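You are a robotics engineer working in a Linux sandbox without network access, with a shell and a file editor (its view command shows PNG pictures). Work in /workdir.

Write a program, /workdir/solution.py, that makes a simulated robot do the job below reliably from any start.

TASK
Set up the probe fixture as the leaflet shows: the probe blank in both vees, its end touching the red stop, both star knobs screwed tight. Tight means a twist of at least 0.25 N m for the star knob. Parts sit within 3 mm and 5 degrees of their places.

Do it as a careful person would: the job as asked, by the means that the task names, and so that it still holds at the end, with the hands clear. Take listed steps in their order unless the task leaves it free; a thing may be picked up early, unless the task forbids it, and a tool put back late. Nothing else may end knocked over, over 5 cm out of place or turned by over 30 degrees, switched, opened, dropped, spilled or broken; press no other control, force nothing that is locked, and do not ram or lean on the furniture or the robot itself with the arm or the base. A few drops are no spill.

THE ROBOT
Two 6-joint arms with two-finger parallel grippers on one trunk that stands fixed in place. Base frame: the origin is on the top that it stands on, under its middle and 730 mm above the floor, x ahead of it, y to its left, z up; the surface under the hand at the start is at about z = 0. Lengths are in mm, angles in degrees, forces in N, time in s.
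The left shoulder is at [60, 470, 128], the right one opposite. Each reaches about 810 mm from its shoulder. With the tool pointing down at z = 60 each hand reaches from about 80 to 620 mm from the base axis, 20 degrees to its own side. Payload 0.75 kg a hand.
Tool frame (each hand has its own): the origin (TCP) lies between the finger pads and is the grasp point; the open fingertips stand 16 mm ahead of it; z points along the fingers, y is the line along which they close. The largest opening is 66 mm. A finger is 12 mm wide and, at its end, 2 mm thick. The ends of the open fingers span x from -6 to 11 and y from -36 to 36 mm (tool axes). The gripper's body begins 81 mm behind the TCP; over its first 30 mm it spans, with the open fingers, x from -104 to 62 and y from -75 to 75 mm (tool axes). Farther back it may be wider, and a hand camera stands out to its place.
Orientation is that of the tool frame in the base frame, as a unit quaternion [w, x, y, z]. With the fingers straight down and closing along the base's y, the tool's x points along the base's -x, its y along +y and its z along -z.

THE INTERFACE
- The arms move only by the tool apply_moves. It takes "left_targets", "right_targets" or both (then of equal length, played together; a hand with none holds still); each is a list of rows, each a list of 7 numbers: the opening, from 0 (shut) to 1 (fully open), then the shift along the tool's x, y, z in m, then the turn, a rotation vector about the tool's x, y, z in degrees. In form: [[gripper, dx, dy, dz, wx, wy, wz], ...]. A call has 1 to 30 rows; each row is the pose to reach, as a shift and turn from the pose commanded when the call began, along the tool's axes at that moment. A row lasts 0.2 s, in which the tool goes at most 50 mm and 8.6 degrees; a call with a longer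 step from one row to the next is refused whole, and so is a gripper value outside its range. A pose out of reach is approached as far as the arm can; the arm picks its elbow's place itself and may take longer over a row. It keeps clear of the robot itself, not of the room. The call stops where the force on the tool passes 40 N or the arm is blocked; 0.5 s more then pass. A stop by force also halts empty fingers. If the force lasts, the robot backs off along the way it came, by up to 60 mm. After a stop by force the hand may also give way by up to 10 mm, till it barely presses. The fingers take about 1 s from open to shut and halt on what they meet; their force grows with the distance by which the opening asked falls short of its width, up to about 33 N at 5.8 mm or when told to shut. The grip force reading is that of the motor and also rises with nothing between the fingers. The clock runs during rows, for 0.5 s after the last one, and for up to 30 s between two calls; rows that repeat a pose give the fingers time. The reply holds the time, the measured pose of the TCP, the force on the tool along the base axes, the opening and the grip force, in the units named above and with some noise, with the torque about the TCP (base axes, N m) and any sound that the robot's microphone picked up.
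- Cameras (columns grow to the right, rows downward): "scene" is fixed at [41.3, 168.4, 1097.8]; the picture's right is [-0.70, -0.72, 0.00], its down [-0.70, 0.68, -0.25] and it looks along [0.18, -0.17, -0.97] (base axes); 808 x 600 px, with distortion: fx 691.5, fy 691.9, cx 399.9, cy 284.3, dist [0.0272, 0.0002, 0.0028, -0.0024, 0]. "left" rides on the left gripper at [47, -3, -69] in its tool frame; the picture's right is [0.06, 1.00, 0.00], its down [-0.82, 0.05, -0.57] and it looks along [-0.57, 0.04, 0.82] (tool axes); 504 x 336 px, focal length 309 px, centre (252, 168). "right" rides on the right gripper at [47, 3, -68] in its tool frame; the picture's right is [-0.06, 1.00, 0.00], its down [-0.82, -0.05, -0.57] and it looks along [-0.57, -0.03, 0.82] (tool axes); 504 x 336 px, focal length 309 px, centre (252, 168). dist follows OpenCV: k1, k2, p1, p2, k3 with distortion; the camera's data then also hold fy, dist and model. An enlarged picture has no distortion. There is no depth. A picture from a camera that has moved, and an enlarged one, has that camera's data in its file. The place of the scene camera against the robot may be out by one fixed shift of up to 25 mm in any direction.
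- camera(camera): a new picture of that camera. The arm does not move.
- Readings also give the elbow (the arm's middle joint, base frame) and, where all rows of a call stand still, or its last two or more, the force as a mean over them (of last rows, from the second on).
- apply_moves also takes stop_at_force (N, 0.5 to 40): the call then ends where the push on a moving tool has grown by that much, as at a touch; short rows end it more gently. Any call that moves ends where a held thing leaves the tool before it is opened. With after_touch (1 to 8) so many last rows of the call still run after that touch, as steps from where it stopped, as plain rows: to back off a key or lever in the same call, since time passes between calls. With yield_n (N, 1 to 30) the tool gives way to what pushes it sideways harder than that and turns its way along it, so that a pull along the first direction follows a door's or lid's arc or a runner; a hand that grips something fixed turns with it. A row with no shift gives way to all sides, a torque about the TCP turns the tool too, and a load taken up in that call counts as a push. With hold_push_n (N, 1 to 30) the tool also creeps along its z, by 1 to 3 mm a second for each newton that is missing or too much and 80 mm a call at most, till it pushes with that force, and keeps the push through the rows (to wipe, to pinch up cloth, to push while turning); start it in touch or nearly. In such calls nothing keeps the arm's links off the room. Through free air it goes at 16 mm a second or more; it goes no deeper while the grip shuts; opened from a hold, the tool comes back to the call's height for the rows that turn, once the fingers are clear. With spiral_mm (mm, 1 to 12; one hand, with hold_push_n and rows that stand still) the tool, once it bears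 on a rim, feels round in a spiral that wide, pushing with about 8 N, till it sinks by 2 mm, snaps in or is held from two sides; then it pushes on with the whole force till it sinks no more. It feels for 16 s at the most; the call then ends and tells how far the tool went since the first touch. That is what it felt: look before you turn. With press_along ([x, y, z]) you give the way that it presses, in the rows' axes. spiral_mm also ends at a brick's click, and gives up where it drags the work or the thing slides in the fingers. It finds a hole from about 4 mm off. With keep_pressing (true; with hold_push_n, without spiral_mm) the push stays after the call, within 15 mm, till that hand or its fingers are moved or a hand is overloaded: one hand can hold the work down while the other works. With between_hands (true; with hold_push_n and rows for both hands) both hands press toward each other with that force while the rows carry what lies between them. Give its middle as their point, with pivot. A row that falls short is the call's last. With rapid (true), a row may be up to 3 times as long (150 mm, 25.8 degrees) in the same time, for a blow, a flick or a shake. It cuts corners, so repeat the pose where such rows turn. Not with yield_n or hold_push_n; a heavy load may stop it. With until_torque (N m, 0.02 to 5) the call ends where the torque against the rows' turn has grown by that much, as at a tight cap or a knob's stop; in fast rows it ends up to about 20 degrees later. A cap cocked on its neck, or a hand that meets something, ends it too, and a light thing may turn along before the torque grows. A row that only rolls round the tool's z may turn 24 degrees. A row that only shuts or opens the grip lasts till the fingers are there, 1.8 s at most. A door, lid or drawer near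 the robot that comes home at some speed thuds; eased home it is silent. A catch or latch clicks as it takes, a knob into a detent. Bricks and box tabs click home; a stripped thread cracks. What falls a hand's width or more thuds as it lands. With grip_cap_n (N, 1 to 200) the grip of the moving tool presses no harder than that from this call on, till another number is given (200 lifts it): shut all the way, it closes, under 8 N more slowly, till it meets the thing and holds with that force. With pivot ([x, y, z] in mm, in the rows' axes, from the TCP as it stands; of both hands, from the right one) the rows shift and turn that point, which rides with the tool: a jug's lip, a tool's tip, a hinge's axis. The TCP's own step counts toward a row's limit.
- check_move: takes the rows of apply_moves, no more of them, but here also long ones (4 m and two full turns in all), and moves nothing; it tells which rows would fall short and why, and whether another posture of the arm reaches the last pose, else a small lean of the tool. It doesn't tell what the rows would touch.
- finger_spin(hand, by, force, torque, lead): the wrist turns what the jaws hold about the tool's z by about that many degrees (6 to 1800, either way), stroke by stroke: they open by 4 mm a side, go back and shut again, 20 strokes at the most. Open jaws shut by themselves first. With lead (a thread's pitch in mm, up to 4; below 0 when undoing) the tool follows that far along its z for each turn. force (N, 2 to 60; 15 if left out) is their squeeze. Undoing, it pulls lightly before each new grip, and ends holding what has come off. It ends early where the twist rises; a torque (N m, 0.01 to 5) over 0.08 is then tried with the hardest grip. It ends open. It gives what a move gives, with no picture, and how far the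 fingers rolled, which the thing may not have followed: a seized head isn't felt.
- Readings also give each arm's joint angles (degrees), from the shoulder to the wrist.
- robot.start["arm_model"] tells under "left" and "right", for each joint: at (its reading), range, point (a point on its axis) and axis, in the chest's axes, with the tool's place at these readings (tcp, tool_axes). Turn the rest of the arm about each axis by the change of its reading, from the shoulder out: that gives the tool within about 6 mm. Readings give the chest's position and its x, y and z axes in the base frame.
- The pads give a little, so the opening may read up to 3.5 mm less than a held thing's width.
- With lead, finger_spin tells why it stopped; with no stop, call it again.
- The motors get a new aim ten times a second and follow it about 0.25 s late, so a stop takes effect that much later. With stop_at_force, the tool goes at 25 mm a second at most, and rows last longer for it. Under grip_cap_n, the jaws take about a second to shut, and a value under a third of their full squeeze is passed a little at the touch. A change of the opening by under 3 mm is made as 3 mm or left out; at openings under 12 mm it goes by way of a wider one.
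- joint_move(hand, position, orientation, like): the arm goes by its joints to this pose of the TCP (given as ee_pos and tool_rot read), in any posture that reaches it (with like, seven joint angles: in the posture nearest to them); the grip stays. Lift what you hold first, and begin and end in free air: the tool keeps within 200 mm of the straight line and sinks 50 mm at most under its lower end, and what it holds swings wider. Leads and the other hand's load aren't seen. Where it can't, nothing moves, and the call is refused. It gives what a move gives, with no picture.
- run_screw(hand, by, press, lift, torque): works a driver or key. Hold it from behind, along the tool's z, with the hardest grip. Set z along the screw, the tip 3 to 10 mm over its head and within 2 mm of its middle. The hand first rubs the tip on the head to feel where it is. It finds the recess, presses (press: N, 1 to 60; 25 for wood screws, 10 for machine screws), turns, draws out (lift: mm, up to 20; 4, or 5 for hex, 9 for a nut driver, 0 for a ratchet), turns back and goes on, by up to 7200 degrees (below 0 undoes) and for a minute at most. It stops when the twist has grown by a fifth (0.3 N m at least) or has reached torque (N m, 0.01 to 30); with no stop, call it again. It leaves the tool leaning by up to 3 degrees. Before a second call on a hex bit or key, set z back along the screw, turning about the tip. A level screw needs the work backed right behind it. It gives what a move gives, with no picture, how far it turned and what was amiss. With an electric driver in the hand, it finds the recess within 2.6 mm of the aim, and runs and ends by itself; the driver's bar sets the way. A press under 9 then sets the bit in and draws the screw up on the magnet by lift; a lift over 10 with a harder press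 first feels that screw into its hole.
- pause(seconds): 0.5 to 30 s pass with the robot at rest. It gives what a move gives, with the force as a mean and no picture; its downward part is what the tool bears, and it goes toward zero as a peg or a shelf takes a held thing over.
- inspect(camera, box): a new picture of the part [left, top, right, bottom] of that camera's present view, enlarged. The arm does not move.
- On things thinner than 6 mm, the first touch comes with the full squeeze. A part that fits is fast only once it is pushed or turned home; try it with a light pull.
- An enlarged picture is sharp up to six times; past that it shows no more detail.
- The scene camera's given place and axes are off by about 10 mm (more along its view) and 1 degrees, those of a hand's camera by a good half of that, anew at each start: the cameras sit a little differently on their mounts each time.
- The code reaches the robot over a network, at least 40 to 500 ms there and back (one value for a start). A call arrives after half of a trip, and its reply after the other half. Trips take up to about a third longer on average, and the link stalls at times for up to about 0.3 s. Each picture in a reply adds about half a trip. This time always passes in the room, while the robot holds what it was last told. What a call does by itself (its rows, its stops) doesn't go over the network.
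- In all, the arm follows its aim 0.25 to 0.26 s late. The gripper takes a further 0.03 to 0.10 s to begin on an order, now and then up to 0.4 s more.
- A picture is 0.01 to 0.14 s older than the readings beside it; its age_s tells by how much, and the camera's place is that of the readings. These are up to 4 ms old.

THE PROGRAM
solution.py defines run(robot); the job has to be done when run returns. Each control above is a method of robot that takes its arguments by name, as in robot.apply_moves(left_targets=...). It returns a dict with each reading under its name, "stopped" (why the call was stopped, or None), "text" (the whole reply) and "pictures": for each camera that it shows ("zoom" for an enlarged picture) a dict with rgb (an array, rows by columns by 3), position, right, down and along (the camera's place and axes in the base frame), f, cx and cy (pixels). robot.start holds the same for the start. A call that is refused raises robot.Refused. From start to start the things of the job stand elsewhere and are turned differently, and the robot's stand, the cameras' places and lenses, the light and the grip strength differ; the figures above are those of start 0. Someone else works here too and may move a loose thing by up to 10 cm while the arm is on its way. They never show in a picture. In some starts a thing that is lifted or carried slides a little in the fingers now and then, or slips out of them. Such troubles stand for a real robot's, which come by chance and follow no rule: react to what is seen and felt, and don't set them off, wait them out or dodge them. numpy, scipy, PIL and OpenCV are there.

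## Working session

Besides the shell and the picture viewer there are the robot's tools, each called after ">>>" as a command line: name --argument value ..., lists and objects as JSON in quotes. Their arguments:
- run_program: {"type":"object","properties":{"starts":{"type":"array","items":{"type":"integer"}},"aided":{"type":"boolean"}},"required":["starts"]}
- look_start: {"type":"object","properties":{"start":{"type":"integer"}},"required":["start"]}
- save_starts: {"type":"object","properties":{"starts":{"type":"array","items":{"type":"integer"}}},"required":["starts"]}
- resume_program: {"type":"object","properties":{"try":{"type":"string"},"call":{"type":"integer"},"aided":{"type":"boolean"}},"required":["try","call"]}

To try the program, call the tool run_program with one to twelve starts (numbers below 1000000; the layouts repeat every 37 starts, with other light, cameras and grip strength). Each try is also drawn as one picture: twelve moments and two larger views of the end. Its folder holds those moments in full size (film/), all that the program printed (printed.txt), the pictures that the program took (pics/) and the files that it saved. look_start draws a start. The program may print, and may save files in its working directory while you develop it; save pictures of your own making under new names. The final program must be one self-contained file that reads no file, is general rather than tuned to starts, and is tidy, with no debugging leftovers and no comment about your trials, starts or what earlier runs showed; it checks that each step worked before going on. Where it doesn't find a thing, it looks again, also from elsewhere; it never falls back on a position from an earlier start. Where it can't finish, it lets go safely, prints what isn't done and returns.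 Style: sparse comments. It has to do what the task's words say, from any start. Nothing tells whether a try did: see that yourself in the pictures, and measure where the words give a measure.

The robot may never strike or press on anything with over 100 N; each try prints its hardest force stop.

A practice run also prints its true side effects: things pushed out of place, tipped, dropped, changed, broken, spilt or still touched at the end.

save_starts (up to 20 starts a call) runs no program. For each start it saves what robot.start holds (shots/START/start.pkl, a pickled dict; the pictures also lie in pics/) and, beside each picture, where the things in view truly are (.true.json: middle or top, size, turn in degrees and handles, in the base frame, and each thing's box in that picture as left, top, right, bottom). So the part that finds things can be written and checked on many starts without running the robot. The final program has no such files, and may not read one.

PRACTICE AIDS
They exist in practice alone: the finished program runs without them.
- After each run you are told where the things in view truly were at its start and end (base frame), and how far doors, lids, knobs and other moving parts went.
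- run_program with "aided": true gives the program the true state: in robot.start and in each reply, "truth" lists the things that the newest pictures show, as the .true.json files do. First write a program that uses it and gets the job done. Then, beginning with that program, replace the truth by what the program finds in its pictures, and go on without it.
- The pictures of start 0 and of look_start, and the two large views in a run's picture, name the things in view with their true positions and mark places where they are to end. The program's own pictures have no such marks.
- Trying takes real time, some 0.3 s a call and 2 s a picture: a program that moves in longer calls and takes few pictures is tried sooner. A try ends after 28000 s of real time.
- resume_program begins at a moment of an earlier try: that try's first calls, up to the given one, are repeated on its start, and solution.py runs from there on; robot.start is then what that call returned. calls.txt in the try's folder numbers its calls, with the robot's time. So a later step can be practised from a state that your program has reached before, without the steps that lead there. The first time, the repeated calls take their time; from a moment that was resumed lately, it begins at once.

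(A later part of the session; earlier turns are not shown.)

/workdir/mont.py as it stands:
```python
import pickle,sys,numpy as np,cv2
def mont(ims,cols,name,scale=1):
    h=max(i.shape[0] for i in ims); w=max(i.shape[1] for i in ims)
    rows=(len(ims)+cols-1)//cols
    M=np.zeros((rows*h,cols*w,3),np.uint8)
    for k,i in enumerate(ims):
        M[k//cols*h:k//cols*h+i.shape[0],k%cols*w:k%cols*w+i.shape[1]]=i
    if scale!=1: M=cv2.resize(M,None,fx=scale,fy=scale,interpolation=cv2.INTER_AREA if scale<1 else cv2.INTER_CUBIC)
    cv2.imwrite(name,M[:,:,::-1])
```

View /workdir/tmp/m0.png

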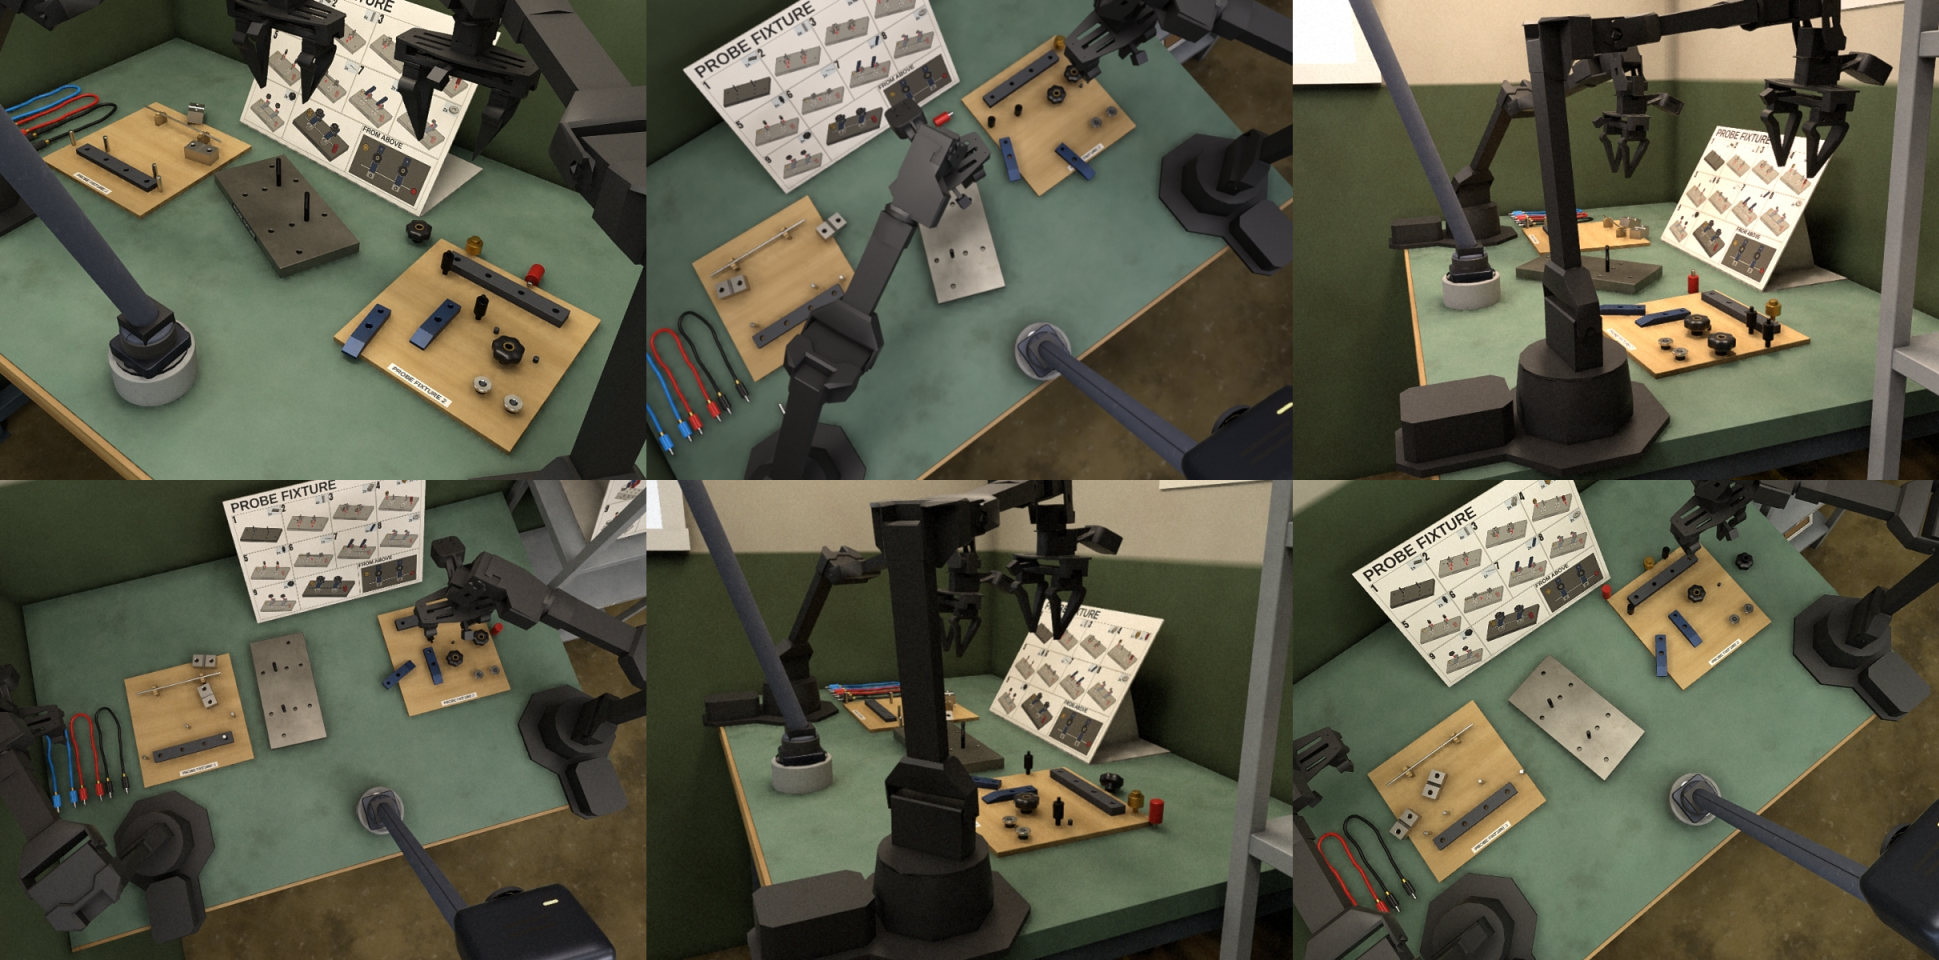

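View /workdir/tmp/m1.png

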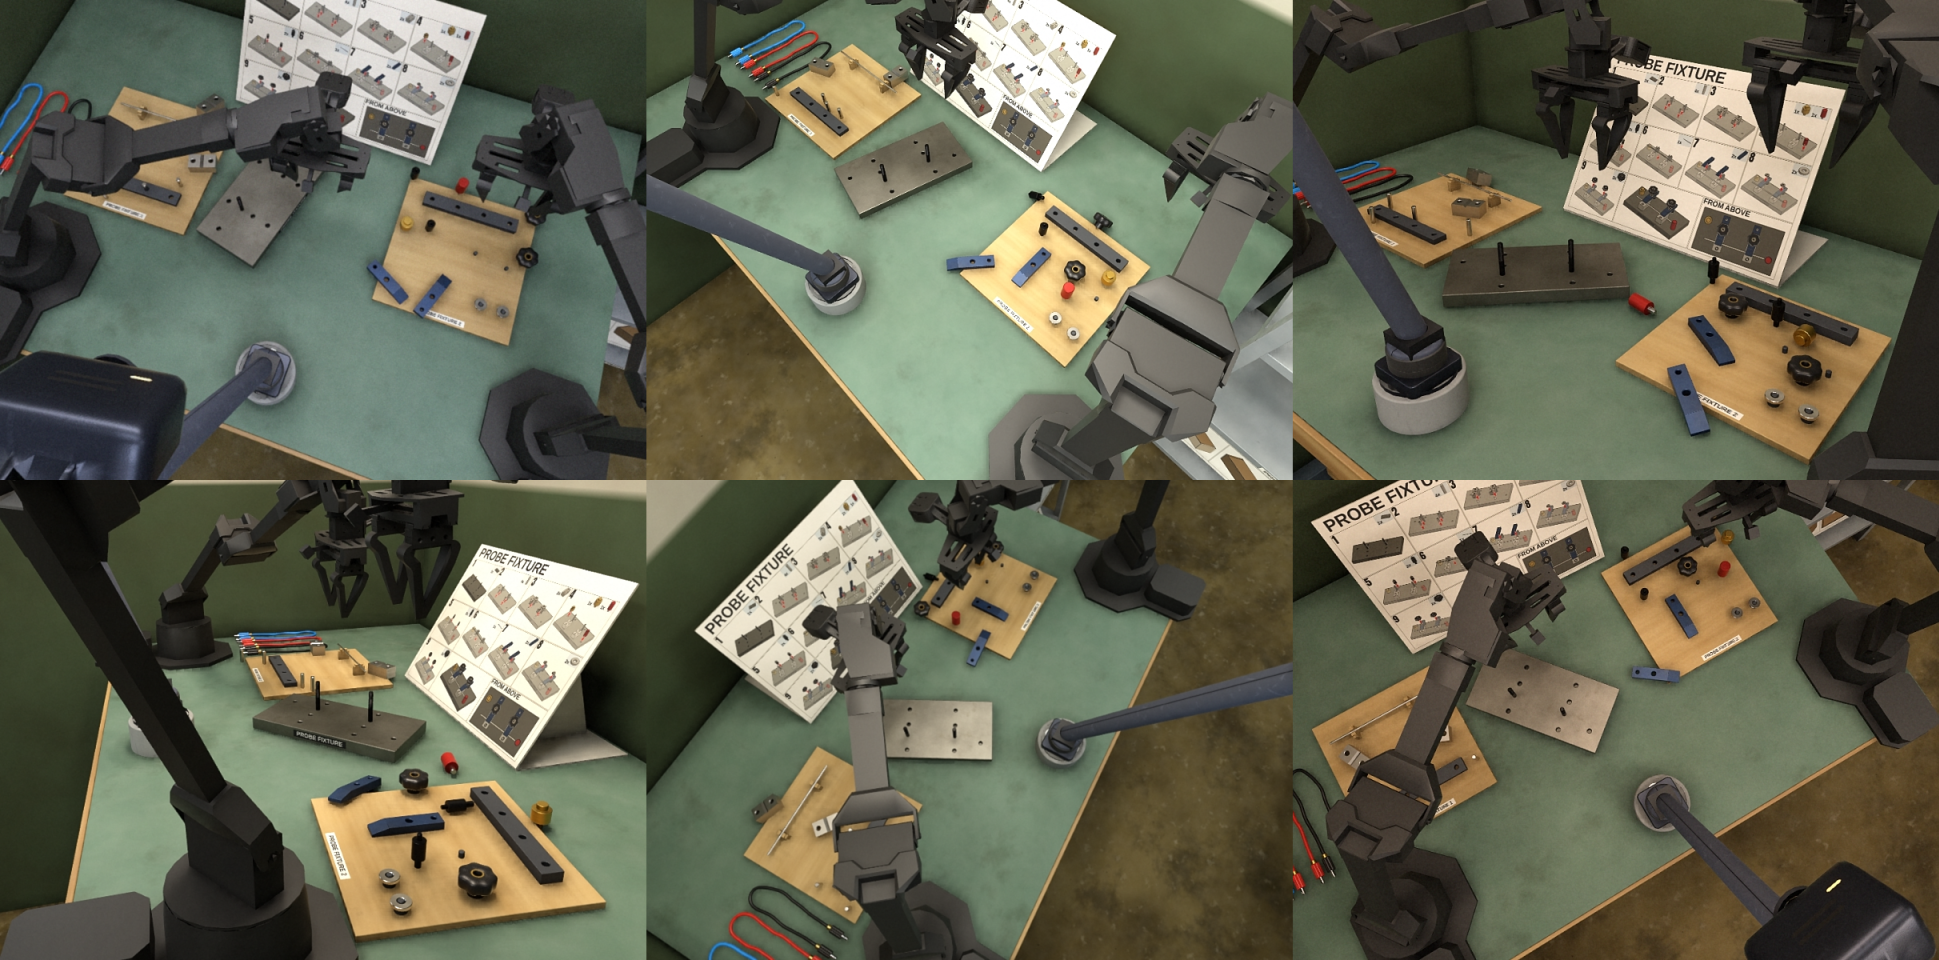

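```bash
cd /workdir; python3 -c "
import json,glob
from collections import defaultdict
D=defaultdict(list)
for i in range(37):
    T={}
    for c in ['scene','left','right']:
        for t in json.load(open(f'shots/{i}/pics/000_{c}.true.json'))['things']:
            T[(t['name'],tuple(t['centre']))]=t
    for t in T.values(): D[t['name']].append((i,[int(x) for x in t['centre']],int(t['yaw']),t['tilt'],t['size']))
for n,l in D.items():
    print(n,len(l),set(tuple(x[4]) for x in l))
    print('  ',' '.join(f'{i}:{c[0]},{c[1]},{c[2]}/{y}'+(f'T{t}' if t else '') for i,c,y,t,s in l))
"
```

```text
tooling plate 37 {(260.0, 130.0, 74.0)}
   0:250,57,37/36 1:400,77,37/-108 2:331,75,37/-115 3:277,-2,37/-21 4:234,55,37/135 5:319,127,37/-3 6:285,55,37/-90 7:277,80,37/12 8:309,124,37/-14 9:265,120,37/165 10:271,84,37/134 11:284,-26,37/-45 12:254,104,37/28 13:280,90,37/39 14:359,-12,37/72 15:256,1,37/-156 16:400,-22,37/96 17:275,104,37/12 18:320,-17,37/60 19:368,50,37/-49 20:301,17,37/38 21:333,41,37/-176 22:415,-22,37/109 23:312,-3,37/-30 24:368,-77,37/136 25:313,61,37/-63 26:334,36,37/159 27:326,4,37/153 28:227,-20,37/-71 29:339,84,37/-39 30:279,157,37/1 31:277,-38,37/148 32:249,-27,37/124 33:255,78,37/117 34:329,-4,37/177 35:374,-63,37/35 36:356,85,37/-4
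dowel pin 126 {(8.0, 8.0, 30.0)}
   0:224,452,24/-59 0:254,223,4/-155T90 1:264,432,24/167 1:240,454,24/68 1:334,273,24/28 2:247,481,24/-86 2:272,421,24/-101 2:267,293,24/-128 2:248,262,24/-55 3:340,399,24/-128 3:183,438,4/88T90 3:320,223,24/-87 3:337,273,24/122 4:241,464,24/-29 4:196,476,24/-35 5:292,366,24/2 5:247,470,24/-123 5:291,261,24/-121 5:245,290,24/-90 6:294,433,24/-20 6:192,477,24/-145 6:254,235,15/114 6:271,297,24/60 7:276,393,24/-7 7:267,441,24/171 7:284,306,24/45 7:249,233,24/119 8:206,408,24/35 8:245,340,24/-90 8:276,285,24/-36 9:197,485,24/-36 9:260,388,24/21 9:251,361,24/-21 9:259,326,24/36 10:219,418,24/-54 10:271,443,24/128 10:265,365,24/17 10:290,256,24/81 11:219,332,24/58 11:177,387,15/-166 11:281,143,24/-10 11:266,166,24/-87 12:281,475,24/49 12:209,482,24/95 13:241,251,24/-32 14:287,387,24/-168 14:293,288,24/-11 14:244,185,15/-41 15:285,487,24/-126 15:213,458,24/-145 15:286,287,24/65 15:288,225,4/10T90 16:148,358,15/-77 16:289,309,24/113 16:312,249,24/-94 16:320,176,24/40 17:301,484,24/-173 17:256,414,24/-28 17:321,241,24/87 17:334,357,24/64 18:219,418,24/127 18:245,328,24/-91 18:263,195,24/147 20:327,175,4/-176T90 20:307,217,24/132 21:318,399,24/-89 21:257,426,24/-24 21:317,310,24/59 21:329,199,24/155 22:168,402,4/70T90 22:317,368,24/46 22:295,290,24/-90 22:291,195,24/-17 23:209,397,24/1 23:261,332,24/-61 23:271,265,24/-161 23:264,181,24/36 24:320,311,24/159 24:295,290,24/-90 24:337,240,24/41 24:322,131,15/-116 25:218,420,24/-140 25:218,395,24/98 25:289,252,24/10 25:268,271,24/-105 26:164,380,15/24 26:338,408,24/110 26:300,180,15/135 26:328,265,24/-49 27:265,440,24/-20 27:258,379,24/164 27:281,250,24/128 27:251,241,13/-174T90 28:107,354,15/165 28:290,162,24/-9 29:226,457,15/163 29:323,488,24/-156 29:341,358,24/-151 29:315,345,24/13 30:241,466,24/13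 30:279,412,24/-27 30:245,340,24/-90 30:283,307,24/-19 31:314,416,24/139 31:237,429,24/113 31:295,290,24/-90 31:336,240,24/-12 32:246,370,24/-10 32:84,364,15/-94 32:245,240,24/-90 32:287,198,24/-132 33:216,449,24/127 33:250,466,24/141 33:279,358,24/76 34:316,412,24/-50 34:264,445,24/-136 34:297,250,24/154 34:295,290,24/-90 35:321,349,24/165 35:227,358,15/116 35:308,226,24/-86 35:328,199,24/124 36:311,432,24/-34 36:333,322,24/141 36:311,206,24/-110 36:337,215,24/152
dowelled vee block 74 {(28.0, 52.0, 22.0)}
   0:445,436,20/65 0:345,469,20/-77 1:505,417,18/112T14 1:506,300,18/67T14 2:359,279,20/-170 2:451,386,19/130T16 3:426,398,20/166 3:418,189,18/-171T16 4:448,404,18/-58T15 4:430,290,20/-45 5:433,297,20/163 5:350,308,20/100 6:431,394,20/168 6:344,228,17/-98T30 7:308,466,20/18 7:336,381,20/34 8:454,299,18/-110T14 8:330,261,20/19 9:320,477,20/-158 9:425,331,20/-89 10:451,414,18/160T22 10:344,319,20/-157 11:441,198,20/28 11:351,383,20/174 12:456,409,18/155T18 12:330,377,20/143 13:349,438,20/116 13:315,295,20/-22 14:330,209,20/-92 14:344,306,20/-137 15:346,449,20/31 15:453,344,18/-98T16 16:387,314,20/-94 16:421,250,20/-37 17:377,435,20/25 17:413,320,20/179 18:302,373,20/79 18:440,290,20/-49 19:363,457,20/171 19:348,285,20/7 20:394,378,20/-138 20:403,250,20/-89 21:359,243,20/-84 21:497,379,20/-58 22:492,255,20/-123 22:396,238,20/179 23:441,285,17/-165T17 23:320,384,20/-93 24:370,352,20/-7 24:492,331,20/-88 25:447,317,20/-31 25:338,358,20/-155 26:486,331,20/-150 26:480,235,20/17 27:447,352,18/-52T15 27:328,335,20/-111 28:346,165,20/-83 28:317,381,20/-61 29:502,361,18/-129T16 29:376,467,20/-148 30:501,312,11/5 30:300,262,20/92 31:379,184,19/20T16 31:487,271,20/81 32:443,344,20/59 32:304,379,20/-118 33:456,395,17/164T18 33:324,273,20/165 34:389,458,20/-102 34:350,236,19/-7T18 35:420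,273,20/10 35:361,254,20/-171 36:359,410,20/10 36:510,255,17/-163T35
heel post 74 {(16.0, 16.0, 43.0)}
   0:374,-287,31/-155 0:246,-265,31/19 1:429,-338,31/-162 1:501,-388,22/-128 2:366,-196,31/-180 2:317,-273,31/80 3:413,-186,31/-71 3:402,-244,31/-37 4:372,-331,31/17 4:370,-382,31/-137 5:453,-337,22/-47 5:362,-234,17/92T90 6:364,-139,31/-137 6:303,-339,31/-177 7:387,-150,31/-58 7:444,-293,31/159 8:441,-134,31/-120 8:346,-190,31/-25 9:351,-190,31/11 9:408,-124,14/141T124 10:374,-252,31/10 10:413,-132,31/-85 11:264,-408,31/-125 11:356,-316,17/87T90 12:456,-229,11/99T103 12:451,-305,22/173 13:452,-189,22/62 13:356,-176,31/4 14:312,-162,8/-135T90 14:273,-379,31/-157 15:371,-143,31/-97 15:248,-275,31/-33 16:413,-410,17/91T90 16:412,-319,17/-89T90 17:330,-346,31/6 17:450,-151,31/-95 18:420,-191,31/-6 18:373,-213,31/-10 19:332,-373,22/-14 19:337,-250,31/66 20:468,-192,31/147 20:423,-334,31/-164 21:410,-263,31/-141 21:477,-355,31/-132 22:506,-254,11/-42T103 22:320,-352,31/-105 23:381,-232,31/4 23:444,-272,31/-164 24:417,-243,31/19 24:530,-386,8/89T90 25:380,-176,31/-169 25:297,-290,31/-40 26:477,-201,31/173 26:500,-425,22/-177 27:381,-157,31/15 27:424,-233,31/40 28:440,-477,31/93 28:440,-311,31/-36 29:413,-231,31/177 29:382,-193,31/-129 30:456,-242,11/-109T103 30:304,-151,31/-36 31:432,-201,31/60 31:406,-257,31/-177 32:321,-227,22/166 32:373,-442,31/-73 33:402,-71,8/-172T90 33:310,-254,31/-137 34:475,-125,22/-166 34:348,-375,31/152 35:430,-267,31/113 35:416,-312,31/-71 36:500,-371,22/-152 36:400,-333,31/124
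strap clamp 73 {(22.0, 90.0, 11.0)}
   0:272,-157,15/71 0:261,-221,15/104 1:336,-165,15/-90 1:255,-179,15/-165 2:203,-171,15/-86 2:269,-235,15/-93 3:333,-174,15/-112 3:254,-277,15/-79 4:214,-177,15/-112 4:270,-235,15/-83 5:287,-135,15/25 5:286,-220,15/-90 6:257,-146,15/-134 6:286,-220,15/-90 7:271,-141,15/-127 7:286,-220,15/-90 8:223,-147,15/-30 8:226,-231,15/69 9:206,-137,15/-131 9:281,-224,15/-89 10:288,-203,15/-33 10:179,-238,13/-41T12 11:246,-237,13/-54T12 11:279,-336,15/-94 12:261,-118,13/4T9 12:286,-220,15/-90 13:212,-117,12/-37T10 13:286,-220,15/-90 14:286,-215,15/-90 14:286,-270,15/-90 15:292,-141,15/96 15:286,-220,15/-90 16:264,-237,15/147 16:345,-222,13/162T10 17:293,-201,15/-107 17:291,-110,10/104T28 18:272,-201,15/81 18:222,-263,15/84 19:341,-150,15/-93 19:294,-201,15/71 20:262,-171,13/-152T10 20:278,-267,15/-107 21:315,-195,15/-104 21:271,-277,15/125 22:255,-231,15/-13 22:336,-270,15/-90 23:237,-186,15/-121 23:231,-271,15/27 24:342,-267,15/-91 24:263,-328,15/-64 25:291,-155,15/-90 25:272,-200,15/81 26:311,-208,15/110 26:337,-271,15/-91 27:269,-185,15/-85 27:273,-239,15/-85 28:174,-333,13/85T9 28:269,-211,6/-85 29:287,-106,6/97 29:266,-211,15/-1 30:235,-140,15/-134 30:286,-220,15/-90 31:325,-211,15/-68 32:287,-273,15/-89 32:212,-334,15/125 33:206,-145,15/-66 33:285,-215,15/-90 34:332,-163,15/-91 34:224,-233,11/-1T38 35:270,-278,15/-79 35:336,-320,15/-90 36:336,-215,15/-90 36:298,-288,15/-41
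thick washer 74 {(22.0, 22.0, 4.0)}
   0:237,-315,19/-90 0:237,-355,19/-90 1:287,-315,19/-90 1:287,-355,19/-90 2:215,-327,19/-93 2:213,-367,19/-93 3:294,-361,19/-89 3:295,-401,19/-89 4:232,-335,19/-83 4:237,-375,19/-83 5:237,-315,19/-90 5:237,-355,19/-90 6:237,-315,19/-90 6:237,-355,19/-90 7:237,-315,19/-90 7:237,-355,19/-90 8:237,-315,19/-90 8:237,-355,19/-90 9:235,-320,19/-89 9:236,-360,19/-89 10:237,-315,19/-90 10:237,-355,19/-90 11:223,-428,19/-94 11:220,-468,19/-94 12:237,-315,19/-90 12:237,-355,19/-90 13:237,-315,19/-90 13:237,-355,19/-90 14:237,-365,19/-90 14:237,-405,19/-90 15:237,-315,19/-90 15:237,-355,19/-90 16:287,-415,19/-90 16:287,-455,19/-90 17:287,-315,19/-90 17:287,-355,19/-90 18:244,-374,19/-89 18:245,-414,19/-89 19:284,-298,19/-93 19:282,-337,19/-93 20:287,-365,19/-90 20:287,-405,19/-90 21:285,-361,19/-88 21:287,-401,19/-88 22:287,-365,19/-90 22:287,-405,19/-90 23:231,-349,19/-96 23:227,-389,19/-96 24:291,-416,19/-91 24:290,-456,19/-91 25:243,-305,19/-90 25:243,-345,19/-90 26:285,-365,19/-91 26:284,-405,19/-91 27:232,-338,19/-85 27:235,-378,19/-85 28:237,-415,19/-90 28:237,-455,19/-90 29:284,-322,19/-96 29:280,-362,19/-96 30:237,-315,19/-90 30:237,-355,19/-90 31:287,-365,19/-90 31:287,-405,19/-90 32:240,-423,19/-89 32:241,-463,19/-89 33:236,-310,19/-90 33:235,-350,19/-90 34:280,-312,19/-91 34:280,-352,19/-91 35:287,-415,19/-90 35:287,-455,19/-90 36:287,-365,19/-90 36:287,-405,19/-90
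end stop 36 {(20.0, 20.0, 44.0)}
   0:499,-368,10/88T90 1:480,-249,31/16 2:436,-300,12/104T96 3:484,-119,10/178T90 4:384,-106,22/175T180 5:330,-389,22/9 6:438,-389,22/5 7:452,-135,22/-26 8:443,-225,31/-69 9:282,-305,31/83 10:302,-89,10/170T90 11:403,-201,10/-14T90 12:338,-148,31/117 13:321,-334,31/70 14:428,-156,22/29T180 15:402,-366,31/176 16:501,-392,22/20 18:438,-254,31/-36 19:476,-367,31/13 20:501,-260,22/44 21:452,-425,22/-153 22:506,-317,12/-94T96 23:382,-288,31/27 24:480,-247,31/35 25:368,-228,31/119 26:321,-320,31/-68 27:355,-232,31/158 28:339,-322,31/-104 29:490,-162,31/10 30:397,-141,31/-19 31:506,-303,12/-97T96 32:425,-460,31/107 33:359,-273,19/91T90 34:427,-201,31/135 35:371,-239,31/124 36:420,-240,31/-2
height setter 36 {(24.0, 24.0, 34.0)}
   0:346,-215,26/-67 1:384,-245,26/-107 2:435,-206,17/-86 3:476,-406,26/32 4:431,-297,26/-111 6:434,-347,26/14 7:452,-253,17/45 8:337,-148,26/-108 9:358,-340,26/-63 10:365,-296,21/-91T90 11:444,-364,17/109 12:370,-320,26/179 13:376,-379,26/-87 14:453,-399,17/-122 15:378,-235,26/68 16:420,-179,17/-175T180 17:417,-190,26/109 18:400,-430,26/102 19:540,-228,12/98T90 20:433,-429,26/-63 21:568,-309,12/90T90 22:355,-226,26/-84 23:430,-193,26/-34 24:455,-488,17/22 25:345,-283,26/91 26:406,-212,26/-22 27:431,-311,26/40 28:433,-349,26/-91 29:392,-266,26/-155 30:399,-363,26/20 31:497,-436,17/166 32:496,-248,17/112T180 33:453,-233,17/-55 34:569,-371,12/100T90 35:488,-439,26/99 36:343,-437,17/50
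probe blank 37 {(199.0, 4.0, 4.0)}
   0:401,363,31/-90 1:445,365,31/-90 2:395,365,31/-90 3:460,320,31/-92 4:390,358,31/-92 5:395,365,31/-90 6:395,365,31/-90 7:389,352,31/-90 8:395,365,31/-90 9:382,379,31/-89 10:395,365,31/-90 11:395,265,31/-90 12:397,379,31/-89 13:395,365,31/-90 14:416,329,31/-89 15:395,365,31/-90 16:463,263,31/-94 17:445,365,31/-90 18:395,301,31/-91 19:445,365,31/-90 20:445,315,31/-90 21:448,310,31/-91 22:445,315,31/-90 23:379,292,31/-94 24:445,265,31/-90 25:404,354,31/-93 26:445,315,31/-90 27:387,368,31/-85 28:395,265,31/-90 29:445,365,31/-90 30:395,365,31/-90 31:445,315,31/-90 32:395,265,31/-90 33:395,365,31/-90 34:445,365,31/-90 35:456,261,31/-86 36:445,315,31/-90
star knob 22 {(40.0, 39.0, 25.0)}
   0:411,-145,22/125 0:354,-344,22/28 1:332,-431,13/180T180 4:297,-303,22/2 4:297,-379,22/5 5:287,-270,22/-99 8:434,-371,22/-73 12:423,-135,22/-1 12:353,-372,22/-113 13:364,-279,22/91 13:428,-378,22/-155 14:289,-318,22/10 17:504,-234,13/68 18:337,-343,22/-89 19:397,-256,22/8 19:404,-324,22/171 20:513,-330,15/99T45 20:340,-336,22/-48 28:470,-260,20/89T90 28:349,-463,22/-42 31:380,-335,22/-90 33:445,-389,13/-57
clamp board 2 {(250.0, 260.0, 23.0)}
   13:315,-255,12/-90 19:365,-242,12/-93
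probe fixture leaflet 1 {(420.0, 193.0, 265.0)}
   19:616,7,133/-90
```

```bash
cd /workdir; cat > solution.py <<'E'
import numpy as np
from PIL import Image
def run(robot):
    k=0
    for box in [[70,0,400,260],[70,50,235,190],[150,0,320,130],[230,0,400,130],[130,130,300,265],[220,70,400,210]]:
        r=robot.inspect(camera="scene",box=box)
        print(r['text'])
        p=r['pictures']['zoom']; print({a:(b if a!='rgb' else b.shape) for a,b in p.items()})
E
```

```text
(no output)
```

>>> run_program --starts '[7]' --aided true

```text
start 7: the program ran to its end; ended at 1 s after 6 calls; force stops 0; side effects: none; picture: runs/004_start7/film.png
truly, at the start (base frame, mm): tooling plate middle [277.0, 80.0, 37.0], turned 12.0 degrees; dowel pin middle [276.0, 393.0, 24.0], turned -7.0 degrees; dowel pin middle [267.0, 441.0, 24.0], turned 171.0 degrees; dowel pin middle [284.0, 306.0, 24.0], turned 45.0 degrees; dowel pin middle [249.0, 233.0, 24.0], turned 119.0 degrees; dowelled vee block middle [308.0, 466.0, 20.0], turned 18.0 degrees; heel post middle [387.0, -150.0, 31.0], turned -58.0 degrees; strap clamp middle [271.0, -141.0, 15.0], turned -127.0 degrees; thick washer middle [237.0, -315.0, 19.0], turned -90.0 degrees; dowelled vee block middle [336.0, 381.0, 20.0], turned 34.0 degrees; heel post middle [444.0, -293.0, 31.0], turned 159.0 degrees; strap clamp middle [286.0, -220.0, 15.0], turned -90.0 degrees; thick washer middle [237.0, -355.0, 19.0], turned -90.0 degrees; end stop middle [452.0, -135.0, 22.0], turned -26.0 degrees; height setter middle [452.0, -253.0, 17.0], turned 45.0 degrees; probe blank middle [389.0, 352.0, 31.0], turned -90.0 degrees
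truly, at the end (base frame, mm): tooling plate middle [277.0, 80.0, 37.0], turned 12.0 degrees; dowel pin middle [276.0, 393.0, 24.0], turned -7.0 degrees; dowel pin middle [267.0, 441.0, 24.0], turned 171.0 degrees; dowel pin middle [284.0, 306.0, 24.0], turned 45.0 degrees; dowel pin middle [249.0, 233.0, 24.0], turned 119.0 degrees; dowelled vee block middle [308.0, 466.0, 20.0], turned 18.0 degrees; heel post middle [387.0, -150.0, 31.0], turned -58.0 degrees; strap clamp middle [271.0, -141.0, 15.0], turned -127.0 degrees; thick washer middle [237.0, -315.0, 19.0], turned -90.0 degrees; dowelled vee block middle [336.0, 381.0, 20.0], turned 34.0 degrees; heel post middle [444.0, -293.0, 31.0], turned 159.0 degrees; strap clamp middle [286.0, -220.0, 15.0], turned -90.0 degrees; thick washer middle [237.0, -355.0, 19.0], turned -90.0 degrees; end stop middle [452.0, -135.0, 22.0], turned -26.0 degrees; height setter middle [452.0, -253.0, 17.0], turned 45.0 degrees; probe blank middle [389.0, 352.0, 31.0], turned -90.0 degrees
2.32 times; it has an f, cx and cy of its own
{'position': array([  47.5,  177.3, 1081.8]), 'right': array([-0.6188, -0.7856,  0.    ]), 'down': array([-0.7648,  0.6025, -0.2281]), 'along': array([ 0.1792, -0.1411, -0.9736]), 'f': 1524.8, 'cx': 782.9, 'cy': 659.2, 'age_s': 0.047, 'rgb': (603, 808, 3)}
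4.32 times; it has an f, cx and cy of its own
{'position': array([  47.5,  177.3, 1081.8]), 'right': array([-0.6188, -0.7856,  0.    ]), 'down': array([-0.7648,  0.6025, -0.2281]), 'along': array([ 0.1792, -0.1411, -0.9736]), 'f': 2833.3, 'cx': 1462.9, 'cy': 1008.1, 'age_s': 0.029, 'rgb': (603, 808, 3)}
4.64 times; it has an f, cx and cy of its own
{'position': array([  47.5,  177.3, 1081.8]), 'right': array([-0.6188, -0.7856,  0.    ]), 'down': array([-0.7648,  0.6025, -0.2281]), 'along': array([ 0.1792, -0.1411, -0.9736]), 'f': 3046.6, 'cx': 1164.0, 'cy': 1316.0, 'age_s': 0.022, 'rgb': (603, 808, 3)}
4.64 times; it has an f, cx and cy of its own
{'position': array([  47.5,  177.3, 1081.8]), 'right': array([-0.6188, -0.7856,  0.    ]), 'down': array([-0.7648,  0.6025, -0.2281]), 'along': array([ 0.1792, -0.1411, -0.9736]), 'f': 3046.6, 'cx': 795.7, 'cy': 1317.2, 'age_s': 0.038, 'rgb': (603, 808, 3)}
4.47 times; it has an f, cx and cy of its own
{'position': array([  47.5,  177.3, 1081.8]), 'right': array([-0.6188, -0.7856,  0.    ]), 'down': array([-0.7648,  0.6025, -0.2281]), 'along': array([ 0.1792, -0.1411, -0.9736]), 'f': 2933.3, 'cx': 1225.5, 'cy': 688.9, 'age_s': 0.031, 'rgb': (603, 808, 3)}
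4.31 times; it has an f, cx and cy of its own
{'position': array([  47.5,  177.3, 1081.8]), 'right': array([-0.6188, -0.7856,  0.    ]), 'down': array([-0.7648,  0.6025, -0.2281]), 'along': array([ 0.1792, -0.1411, -0.9736]), 'f': 2826.5, 'cx': 789.3, 'cy': 922.3, 'age_s': 0.024, 'rgb': (603, 808, 3)}
```

```bash
cd /workdir; ls -R runs/004_start7; cat runs/004_start7/calls.txt
```

```text
runs/004_start7:
calls.txt
film
film.png
pics
printed.txt
solution.py

runs/004_start7/film:
00_0s.png
01_0s.png
02_0s.png
03_0s.png
04_0s.png
05_0s.png
06_1s.png
07_1s.png
08_1s.png
09_1s.png
10_1s.png
11_1s.png

runs/004_start7/pics:
000_left.json
000_left.png
000_right.json
000_right.png
000_scene.json
000_scene.png
001_zoom.json
001_zoom.png
002_zoom.json
002_zoom.png
003_zoom.json
003_zoom.png
004_zoom.json
004_zoom.png
005_zoom.json
005_zoom.png
006_zoom.json
006_zoom.png
1 0.1 s inspect
2 0.3 s inspect
3 0.4 s inspect
4 0.6 s inspect
5 0.7 s inspect
6 0.9 s inspect
```

View /workdir/runs/004_start7/film.png

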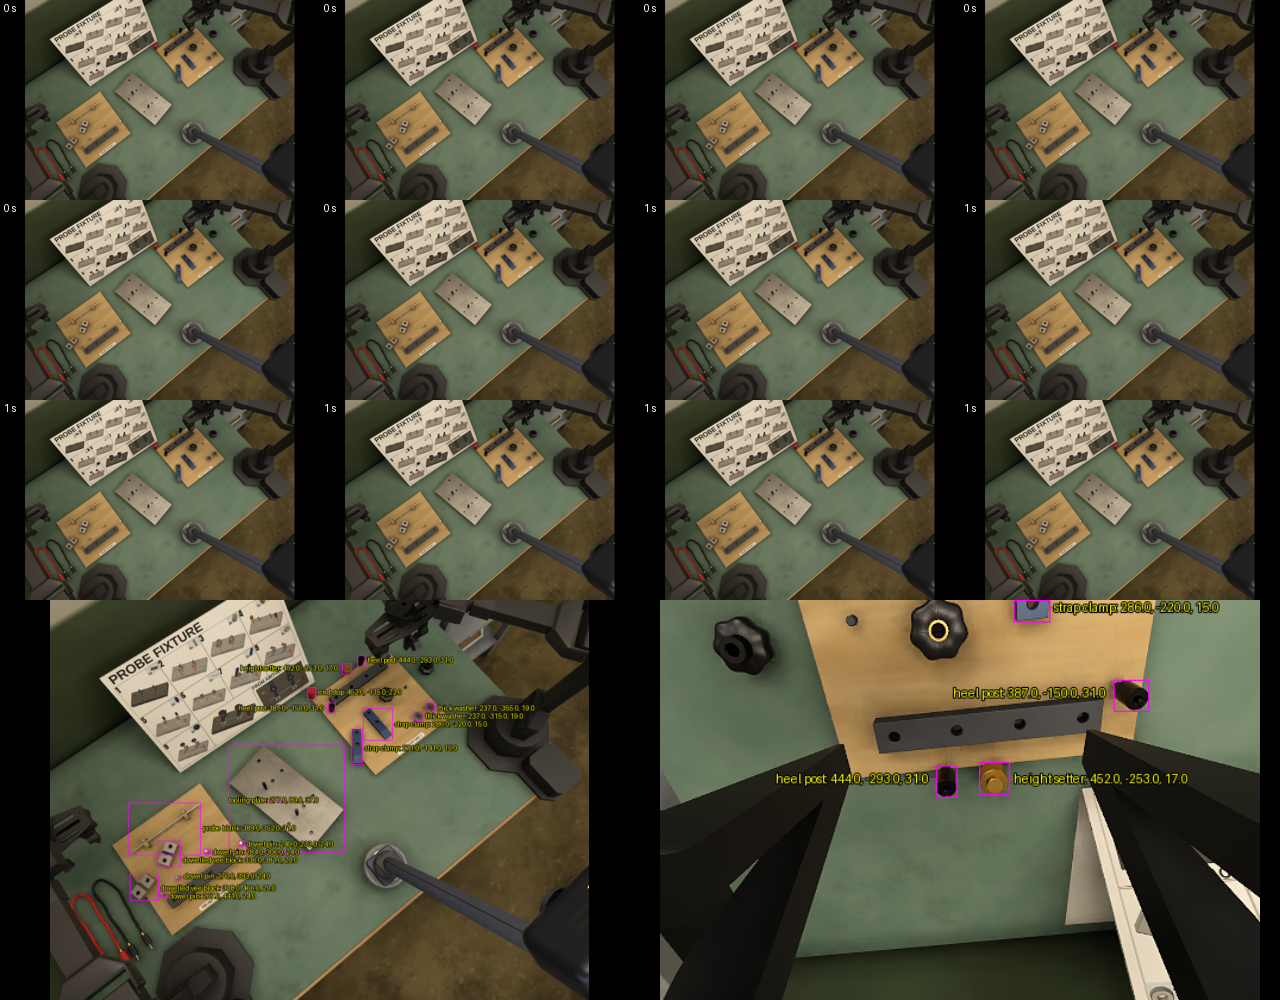

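```bash
cd /workdir; python3 -c "
from mont import *
import json
from PIL import Image
L=lambda k:np.array(Image.open(f'runs/004_start7/pics/00{k}_zoom.png').convert('RGB'))
mont([L(k) for k in (2,4,5,6)],2,'tmp/m.png')
"
```

```text
(no output)
```

View /workdir/tmp/m.png

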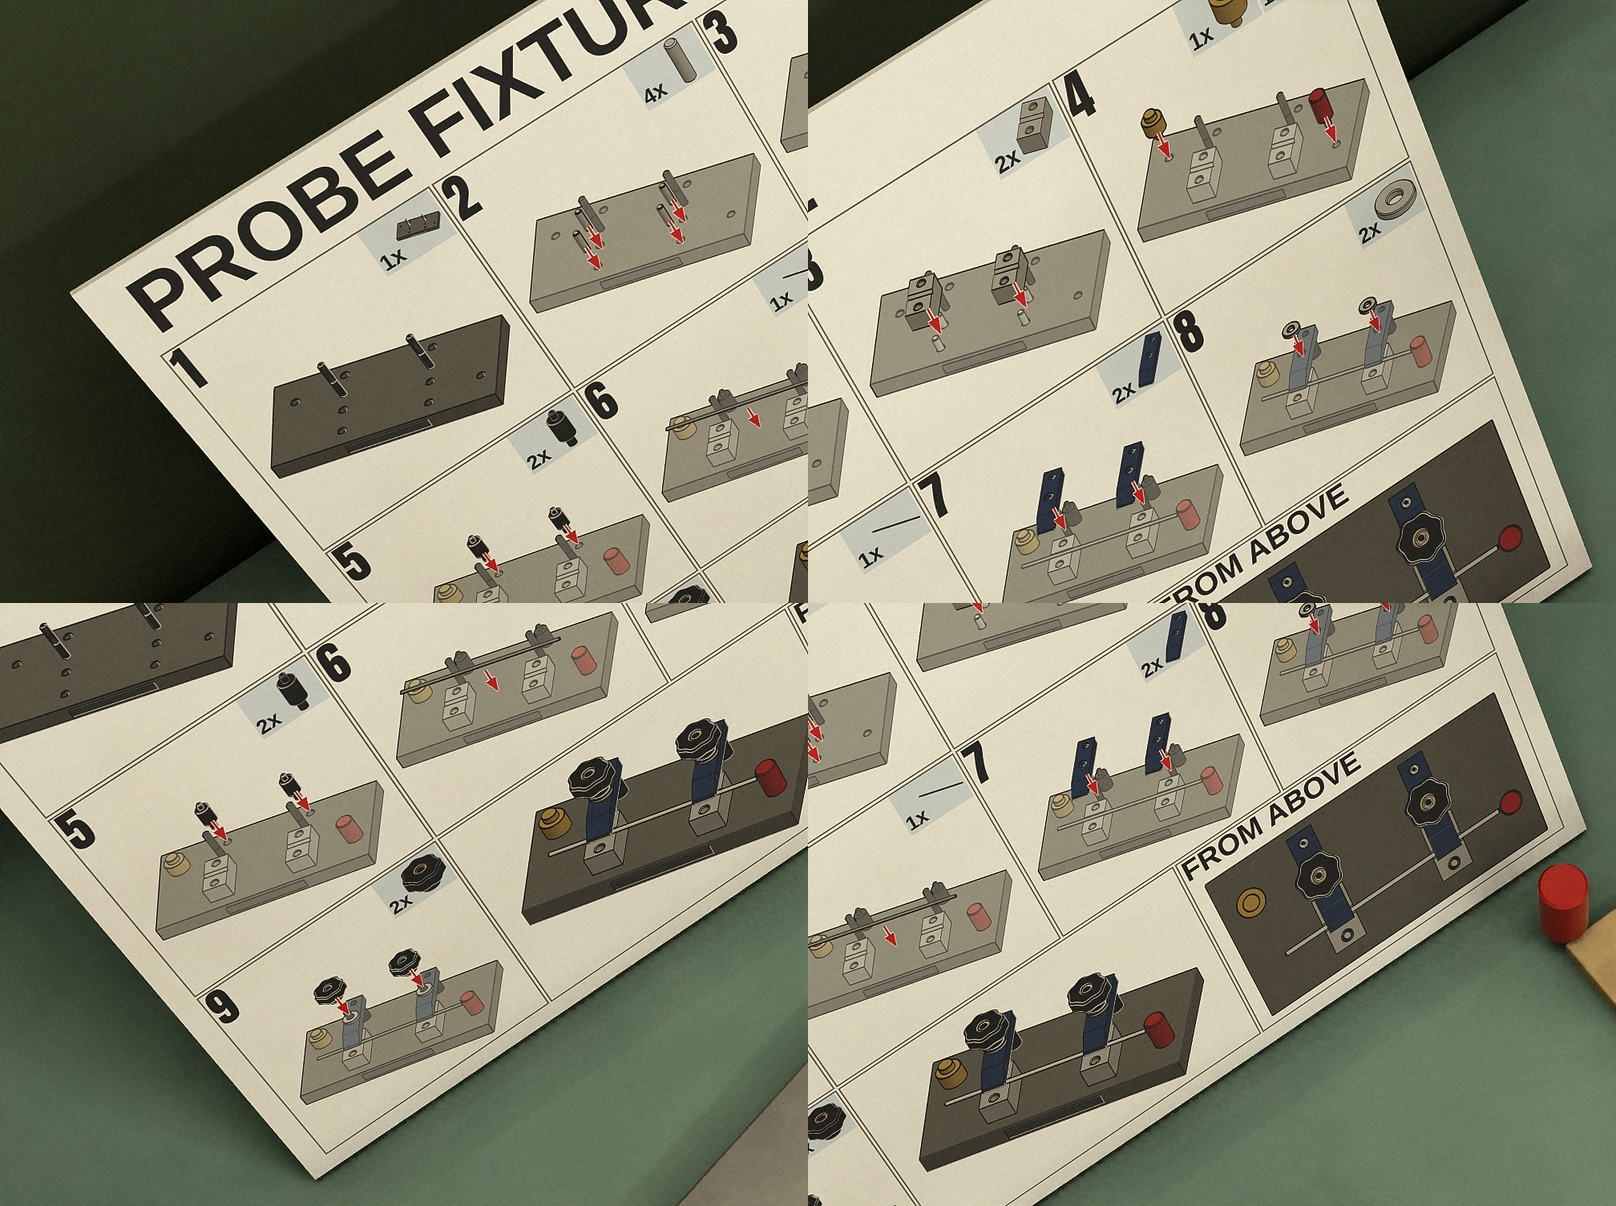

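```bash
cd /workdir; cat > solution.py <<'E'
import numpy as np, time, os, pickle
from scipy.spatial.transform import Rotation as Rot
def pose(r,h):
    q=r[h+'_tool_rot']; return np.array(r[h+'_ee_pos']),Rot.from_quat([q[1],q[2],q[3],q[0]]).as_matrix()
def run(robot):
    print(os.getcwd(), [m for m in dir(robot) if not m.startswith('_')])
    r=robot.start
    print(r.get('truth')[:1], len(r['truth']))
    t=time.time()
    r=robot.apply_moves(left_targets=[[1,0,-0.04*i,0,0,0,0] for i in range(1,8)])
    print(time.time()-t, r.keys(), r['text'], type(r['pictures']), list(r['pictures'].keys()))
    t=time.time()
    r=robot.apply_moves(left_targets=[[1,0.02*i,-0.01*i,0,0,0,0] for i in range(1,6)])
    print(time.time()-t, r['text'])
    t=time.time()
    r=robot.camera(camera='left')
    print(time.time()-t, r.keys(), r['text'],len(r['truth']))
    for box in ([0,0,504,336],[126,0,378,168],[200,0,300,100],[200,0,250,150]):
        t=time.time()
        r=robot.inspect(camera='left',box=box)
        p=r['pictures']['zoom']; print(time.time()-t,r['text'],{a:(b if a!='rgb' else b.shape) for a,b in p.items()},len(r['truth']))
    t=time.time()
    r=robot.pause(seconds=5)
    print(time.time()-t, r['text'])
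    r=robot.check_move(left_targets=[[1,0.0,0,0.1,0,45,0],[1,0.0,0,0.1,0,-90,0]])
    print(r)
    t=time.time()
    r=robot.joint_move(hand='left',position=[250,100,150],orientation=[0,0,1,0])
    print(time.time()-t, r['text'])
    r=robot.apply_moves(left_targets=[[0.1,0,0,0,0,0,0]])
    print(r['text'])
    r=robot.camera(camera='left')
E
```

```text
(no output)
```

>>> run_program --starts '[7]' --aided true

```text
start 7: the program ran to its end; ended at 13 s after 12 calls; force stops 0; side effects: none; picture: runs/005_start7/film.png
truly, at the start (base frame, mm): tooling plate middle [277.0, 80.0, 37.0], turned 12.0 degrees; dowel pin middle [276.0, 393.0, 24.0], turned -7.0 degrees; dowel pin middle [267.0, 441.0, 24.0], turned 171.0 degrees; dowel pin middle [284.0, 306.0, 24.0], turned 45.0 degrees; dowel pin middle [249.0, 233.0, 24.0], turned 119.0 degrees; dowelled vee block middle [308.0, 466.0, 20.0], turned 18.0 degrees; heel post middle [387.0, -150.0, 31.0], turned -58.0 degrees; strap clamp middle [271.0, -141.0, 15.0], turned -127.0 degrees; thick washer middle [237.0, -315.0, 19.0], turned -90.0 degrees; dowelled vee block middle [336.0, 381.0, 20.0], turned 34.0 degrees; heel post middle [444.0, -293.0, 31.0], turned 159.0 degrees; strap clamp middle [286.0, -220.0, 15.0], turned -90.0 degrees; thick washer middle [237.0, -355.0, 19.0], turned -90.0 degrees; end stop middle [452.0, -135.0, 22.0], turned -26.0 degrees; height setter middle [452.0, -253.0, 17.0], turned 45.0 degrees; probe blank middle [389.0, 352.0, 31.0], turned -90.0 degrees
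truly, at the end (base frame, mm): tooling plate middle [277.0, 80.0, 37.0], turned 12.0 degrees; dowel pin middle [276.0, 393.0, 24.0], turned -7.0 degrees; dowel pin middle [267.0, 441.0, 24.0], turned 171.0 degrees; dowel pin middle [284.0, 306.0, 24.0], turned 45.0 degrees; dowel pin middle [249.0, 233.0, 24.0], turned 119.0 degrees; dowelled vee block middle [308.0, 466.0, 20.0], turned 18.0 degrees; heel post middle [387.0, -150.0, 31.0], turned -58.0 degrees; strap clamp middle [271.0, -141.0, 15.0], turned -127.0 degrees; thick washer middle [237.0, -315.0, 19.0], turned -90.0 degrees; dowelled vee block middle [336.0, 381.0, 20.0], turned 34.0 degrees; heel post middle [444.0, -293.0, 31.0], turned 159.0 degrees; strap clamp middle [286.0, -220.0, 15.0], turned -90.0 degrees; thick washer middle [237.0, -355.0, 19.0], turned -90.0 degrees; end stop middle [452.0, -135.0, 22.0], turned -26.0 degrees; height setter middle [452.0, -253.0, 17.0], turned 45.0 degrees; probe blank middle [389.0, 352.0, 31.0], turned -90.0 degrees
dowelled vee block', 'centre': [336.0, 381.0, 20.0], 'size': [28.0, 52.0, 22.0], 'yaw': 34.0, 'tilt': 0, 'foot_top_z': [9.0, 31.0]}, {'name': 'heel post', 'centre': [444.0, -293.0, 31.0], 'size': [16.0, 16.0, 43.0], 'yaw': 159.0, 'tilt': 0, 'foot_top_z': [9.0, 52.0]}, {'name': 'strap clamp', 'centre': [286.0, -220.0, 15.0], 'size': [22.0, 90.0, 11.0], 'yaw': -90.0, 'tilt': 0, 'foot_top_z': [9.0, 20.0]}, {'name': 'thick washer', 'centre': [237.0, -355.0, 19.0], 'size': [22.0, 22.0, 4.0], 'yaw': -90.0, 'tilt': 0, 'foot_top_z': [17.0, 21.0]}, {'name': 'end stop', 'centre': [452.0, -135.0, 22.0], 'size': [20.0, 20.0, 44.0], 'yaw': -26.0, 'tilt': 0, 'foot_top_z': [0.0, 44.0]}, {'name': 'height setter', 'centre': [452.0, -253.0, 17.0], 'size': [24.0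, 24.0, 34.0], 'yaw': 45.0, 'tilt': 0, 'foot_top_z': [0.0, 35.0]}, {'name': 'probe blank', 'centre': [389.0, 352.0, 31.0], 'size': [199.0, 4.0, 4.0], 'yaw': -90.0, 'tilt': 0, 'foot_top_z': [29.0, 33.0]}], 'pictures': {}}
1.2275104522705078 time_s: 11.2
left_ee_pos: [251.8, 101.7, 149.2]
left_tool_rot: [-0.001, 0.002, 1.0, 0.004]
left_ft_force: [0.3, 0.1, 1.8]
left_ft_torque: [0.08, 0.01, -0.01]
left_width: 65.9
left_gripper_force: 0.1
left_joint angles: [62.5, 12.4, 0.0, 89.0, -0.1, 79.0, 62.4]
left_elbow: [116.8, 360.9, 408.1]
right_ee_pos: [348.1, -276.2, 220.4]
right_tool_rot: [-0.002, -0.001, 1.0, -0.004]
right_ft_force: [0.5, 0.5, -0.2]
right_ft_torque: [0.0, 0.01, 0.01]
right_width: 65.9
right_gripper_force: 0.1
right_joint angles: [34.1, -2.0, 0.0, 93.9, -0.2, 88.6, 33.9]
right_elbow: [100.9, -443.0, 430.0]
chest position: [-0.2, -0.2, 128.1]
chest axes: [[1.0, 0.0, 0.0], [0.0, 1.0, 0.0], [0.0, 0.0, 1.0]]
time_s: 12.8
left_ee_pos: [250.2, 100.8, 146.5]
left_tool_rot: [0.0, 0.001, 1.0, 0.004]
left_ft_force: [-0.6, 1.8, 0.5]
left_mean force: [-0.1, 0.93, 0.41]
left_ft_torque: [-0.06, -0.02, 0.02]
left_width: 7.5
left_gripper_force: 0.1
left_joint angles: [62.8, 12.5, 0.0, 89.5, -0.1, 78.5, 62.7]
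left_elbow: [116.0, 361.0, 408.1]
right_ee_pos: [348.1, -276.1, 220.4]
right_tool_rot: [-0.002, -0.001, 1.0, -0.004]
right_ft_force: [-0.2, -0.1, 0.3]
right_mean force: [0.29, 0.04, 0.3]
right_ft_torque: [0.01, 0.01, 0.0]
right_width: 65.9
right_gripper_force: 0.1
right_joint angles: [34.1, -2.0, 0.0, 93.9, -0.2, 88.6, 33.9]
right_elbow: [100.9, -443.0, 430.0]
left joints allow a turn about the tool's z of: [230.0, -110.0]
chest position: [-0.2, -0.2, 128.1]
chest axes: [[1.0, 0.0, 0.0], [0.0, 1.0, 0.0], [0.0, 0.0, 1.0]]
```

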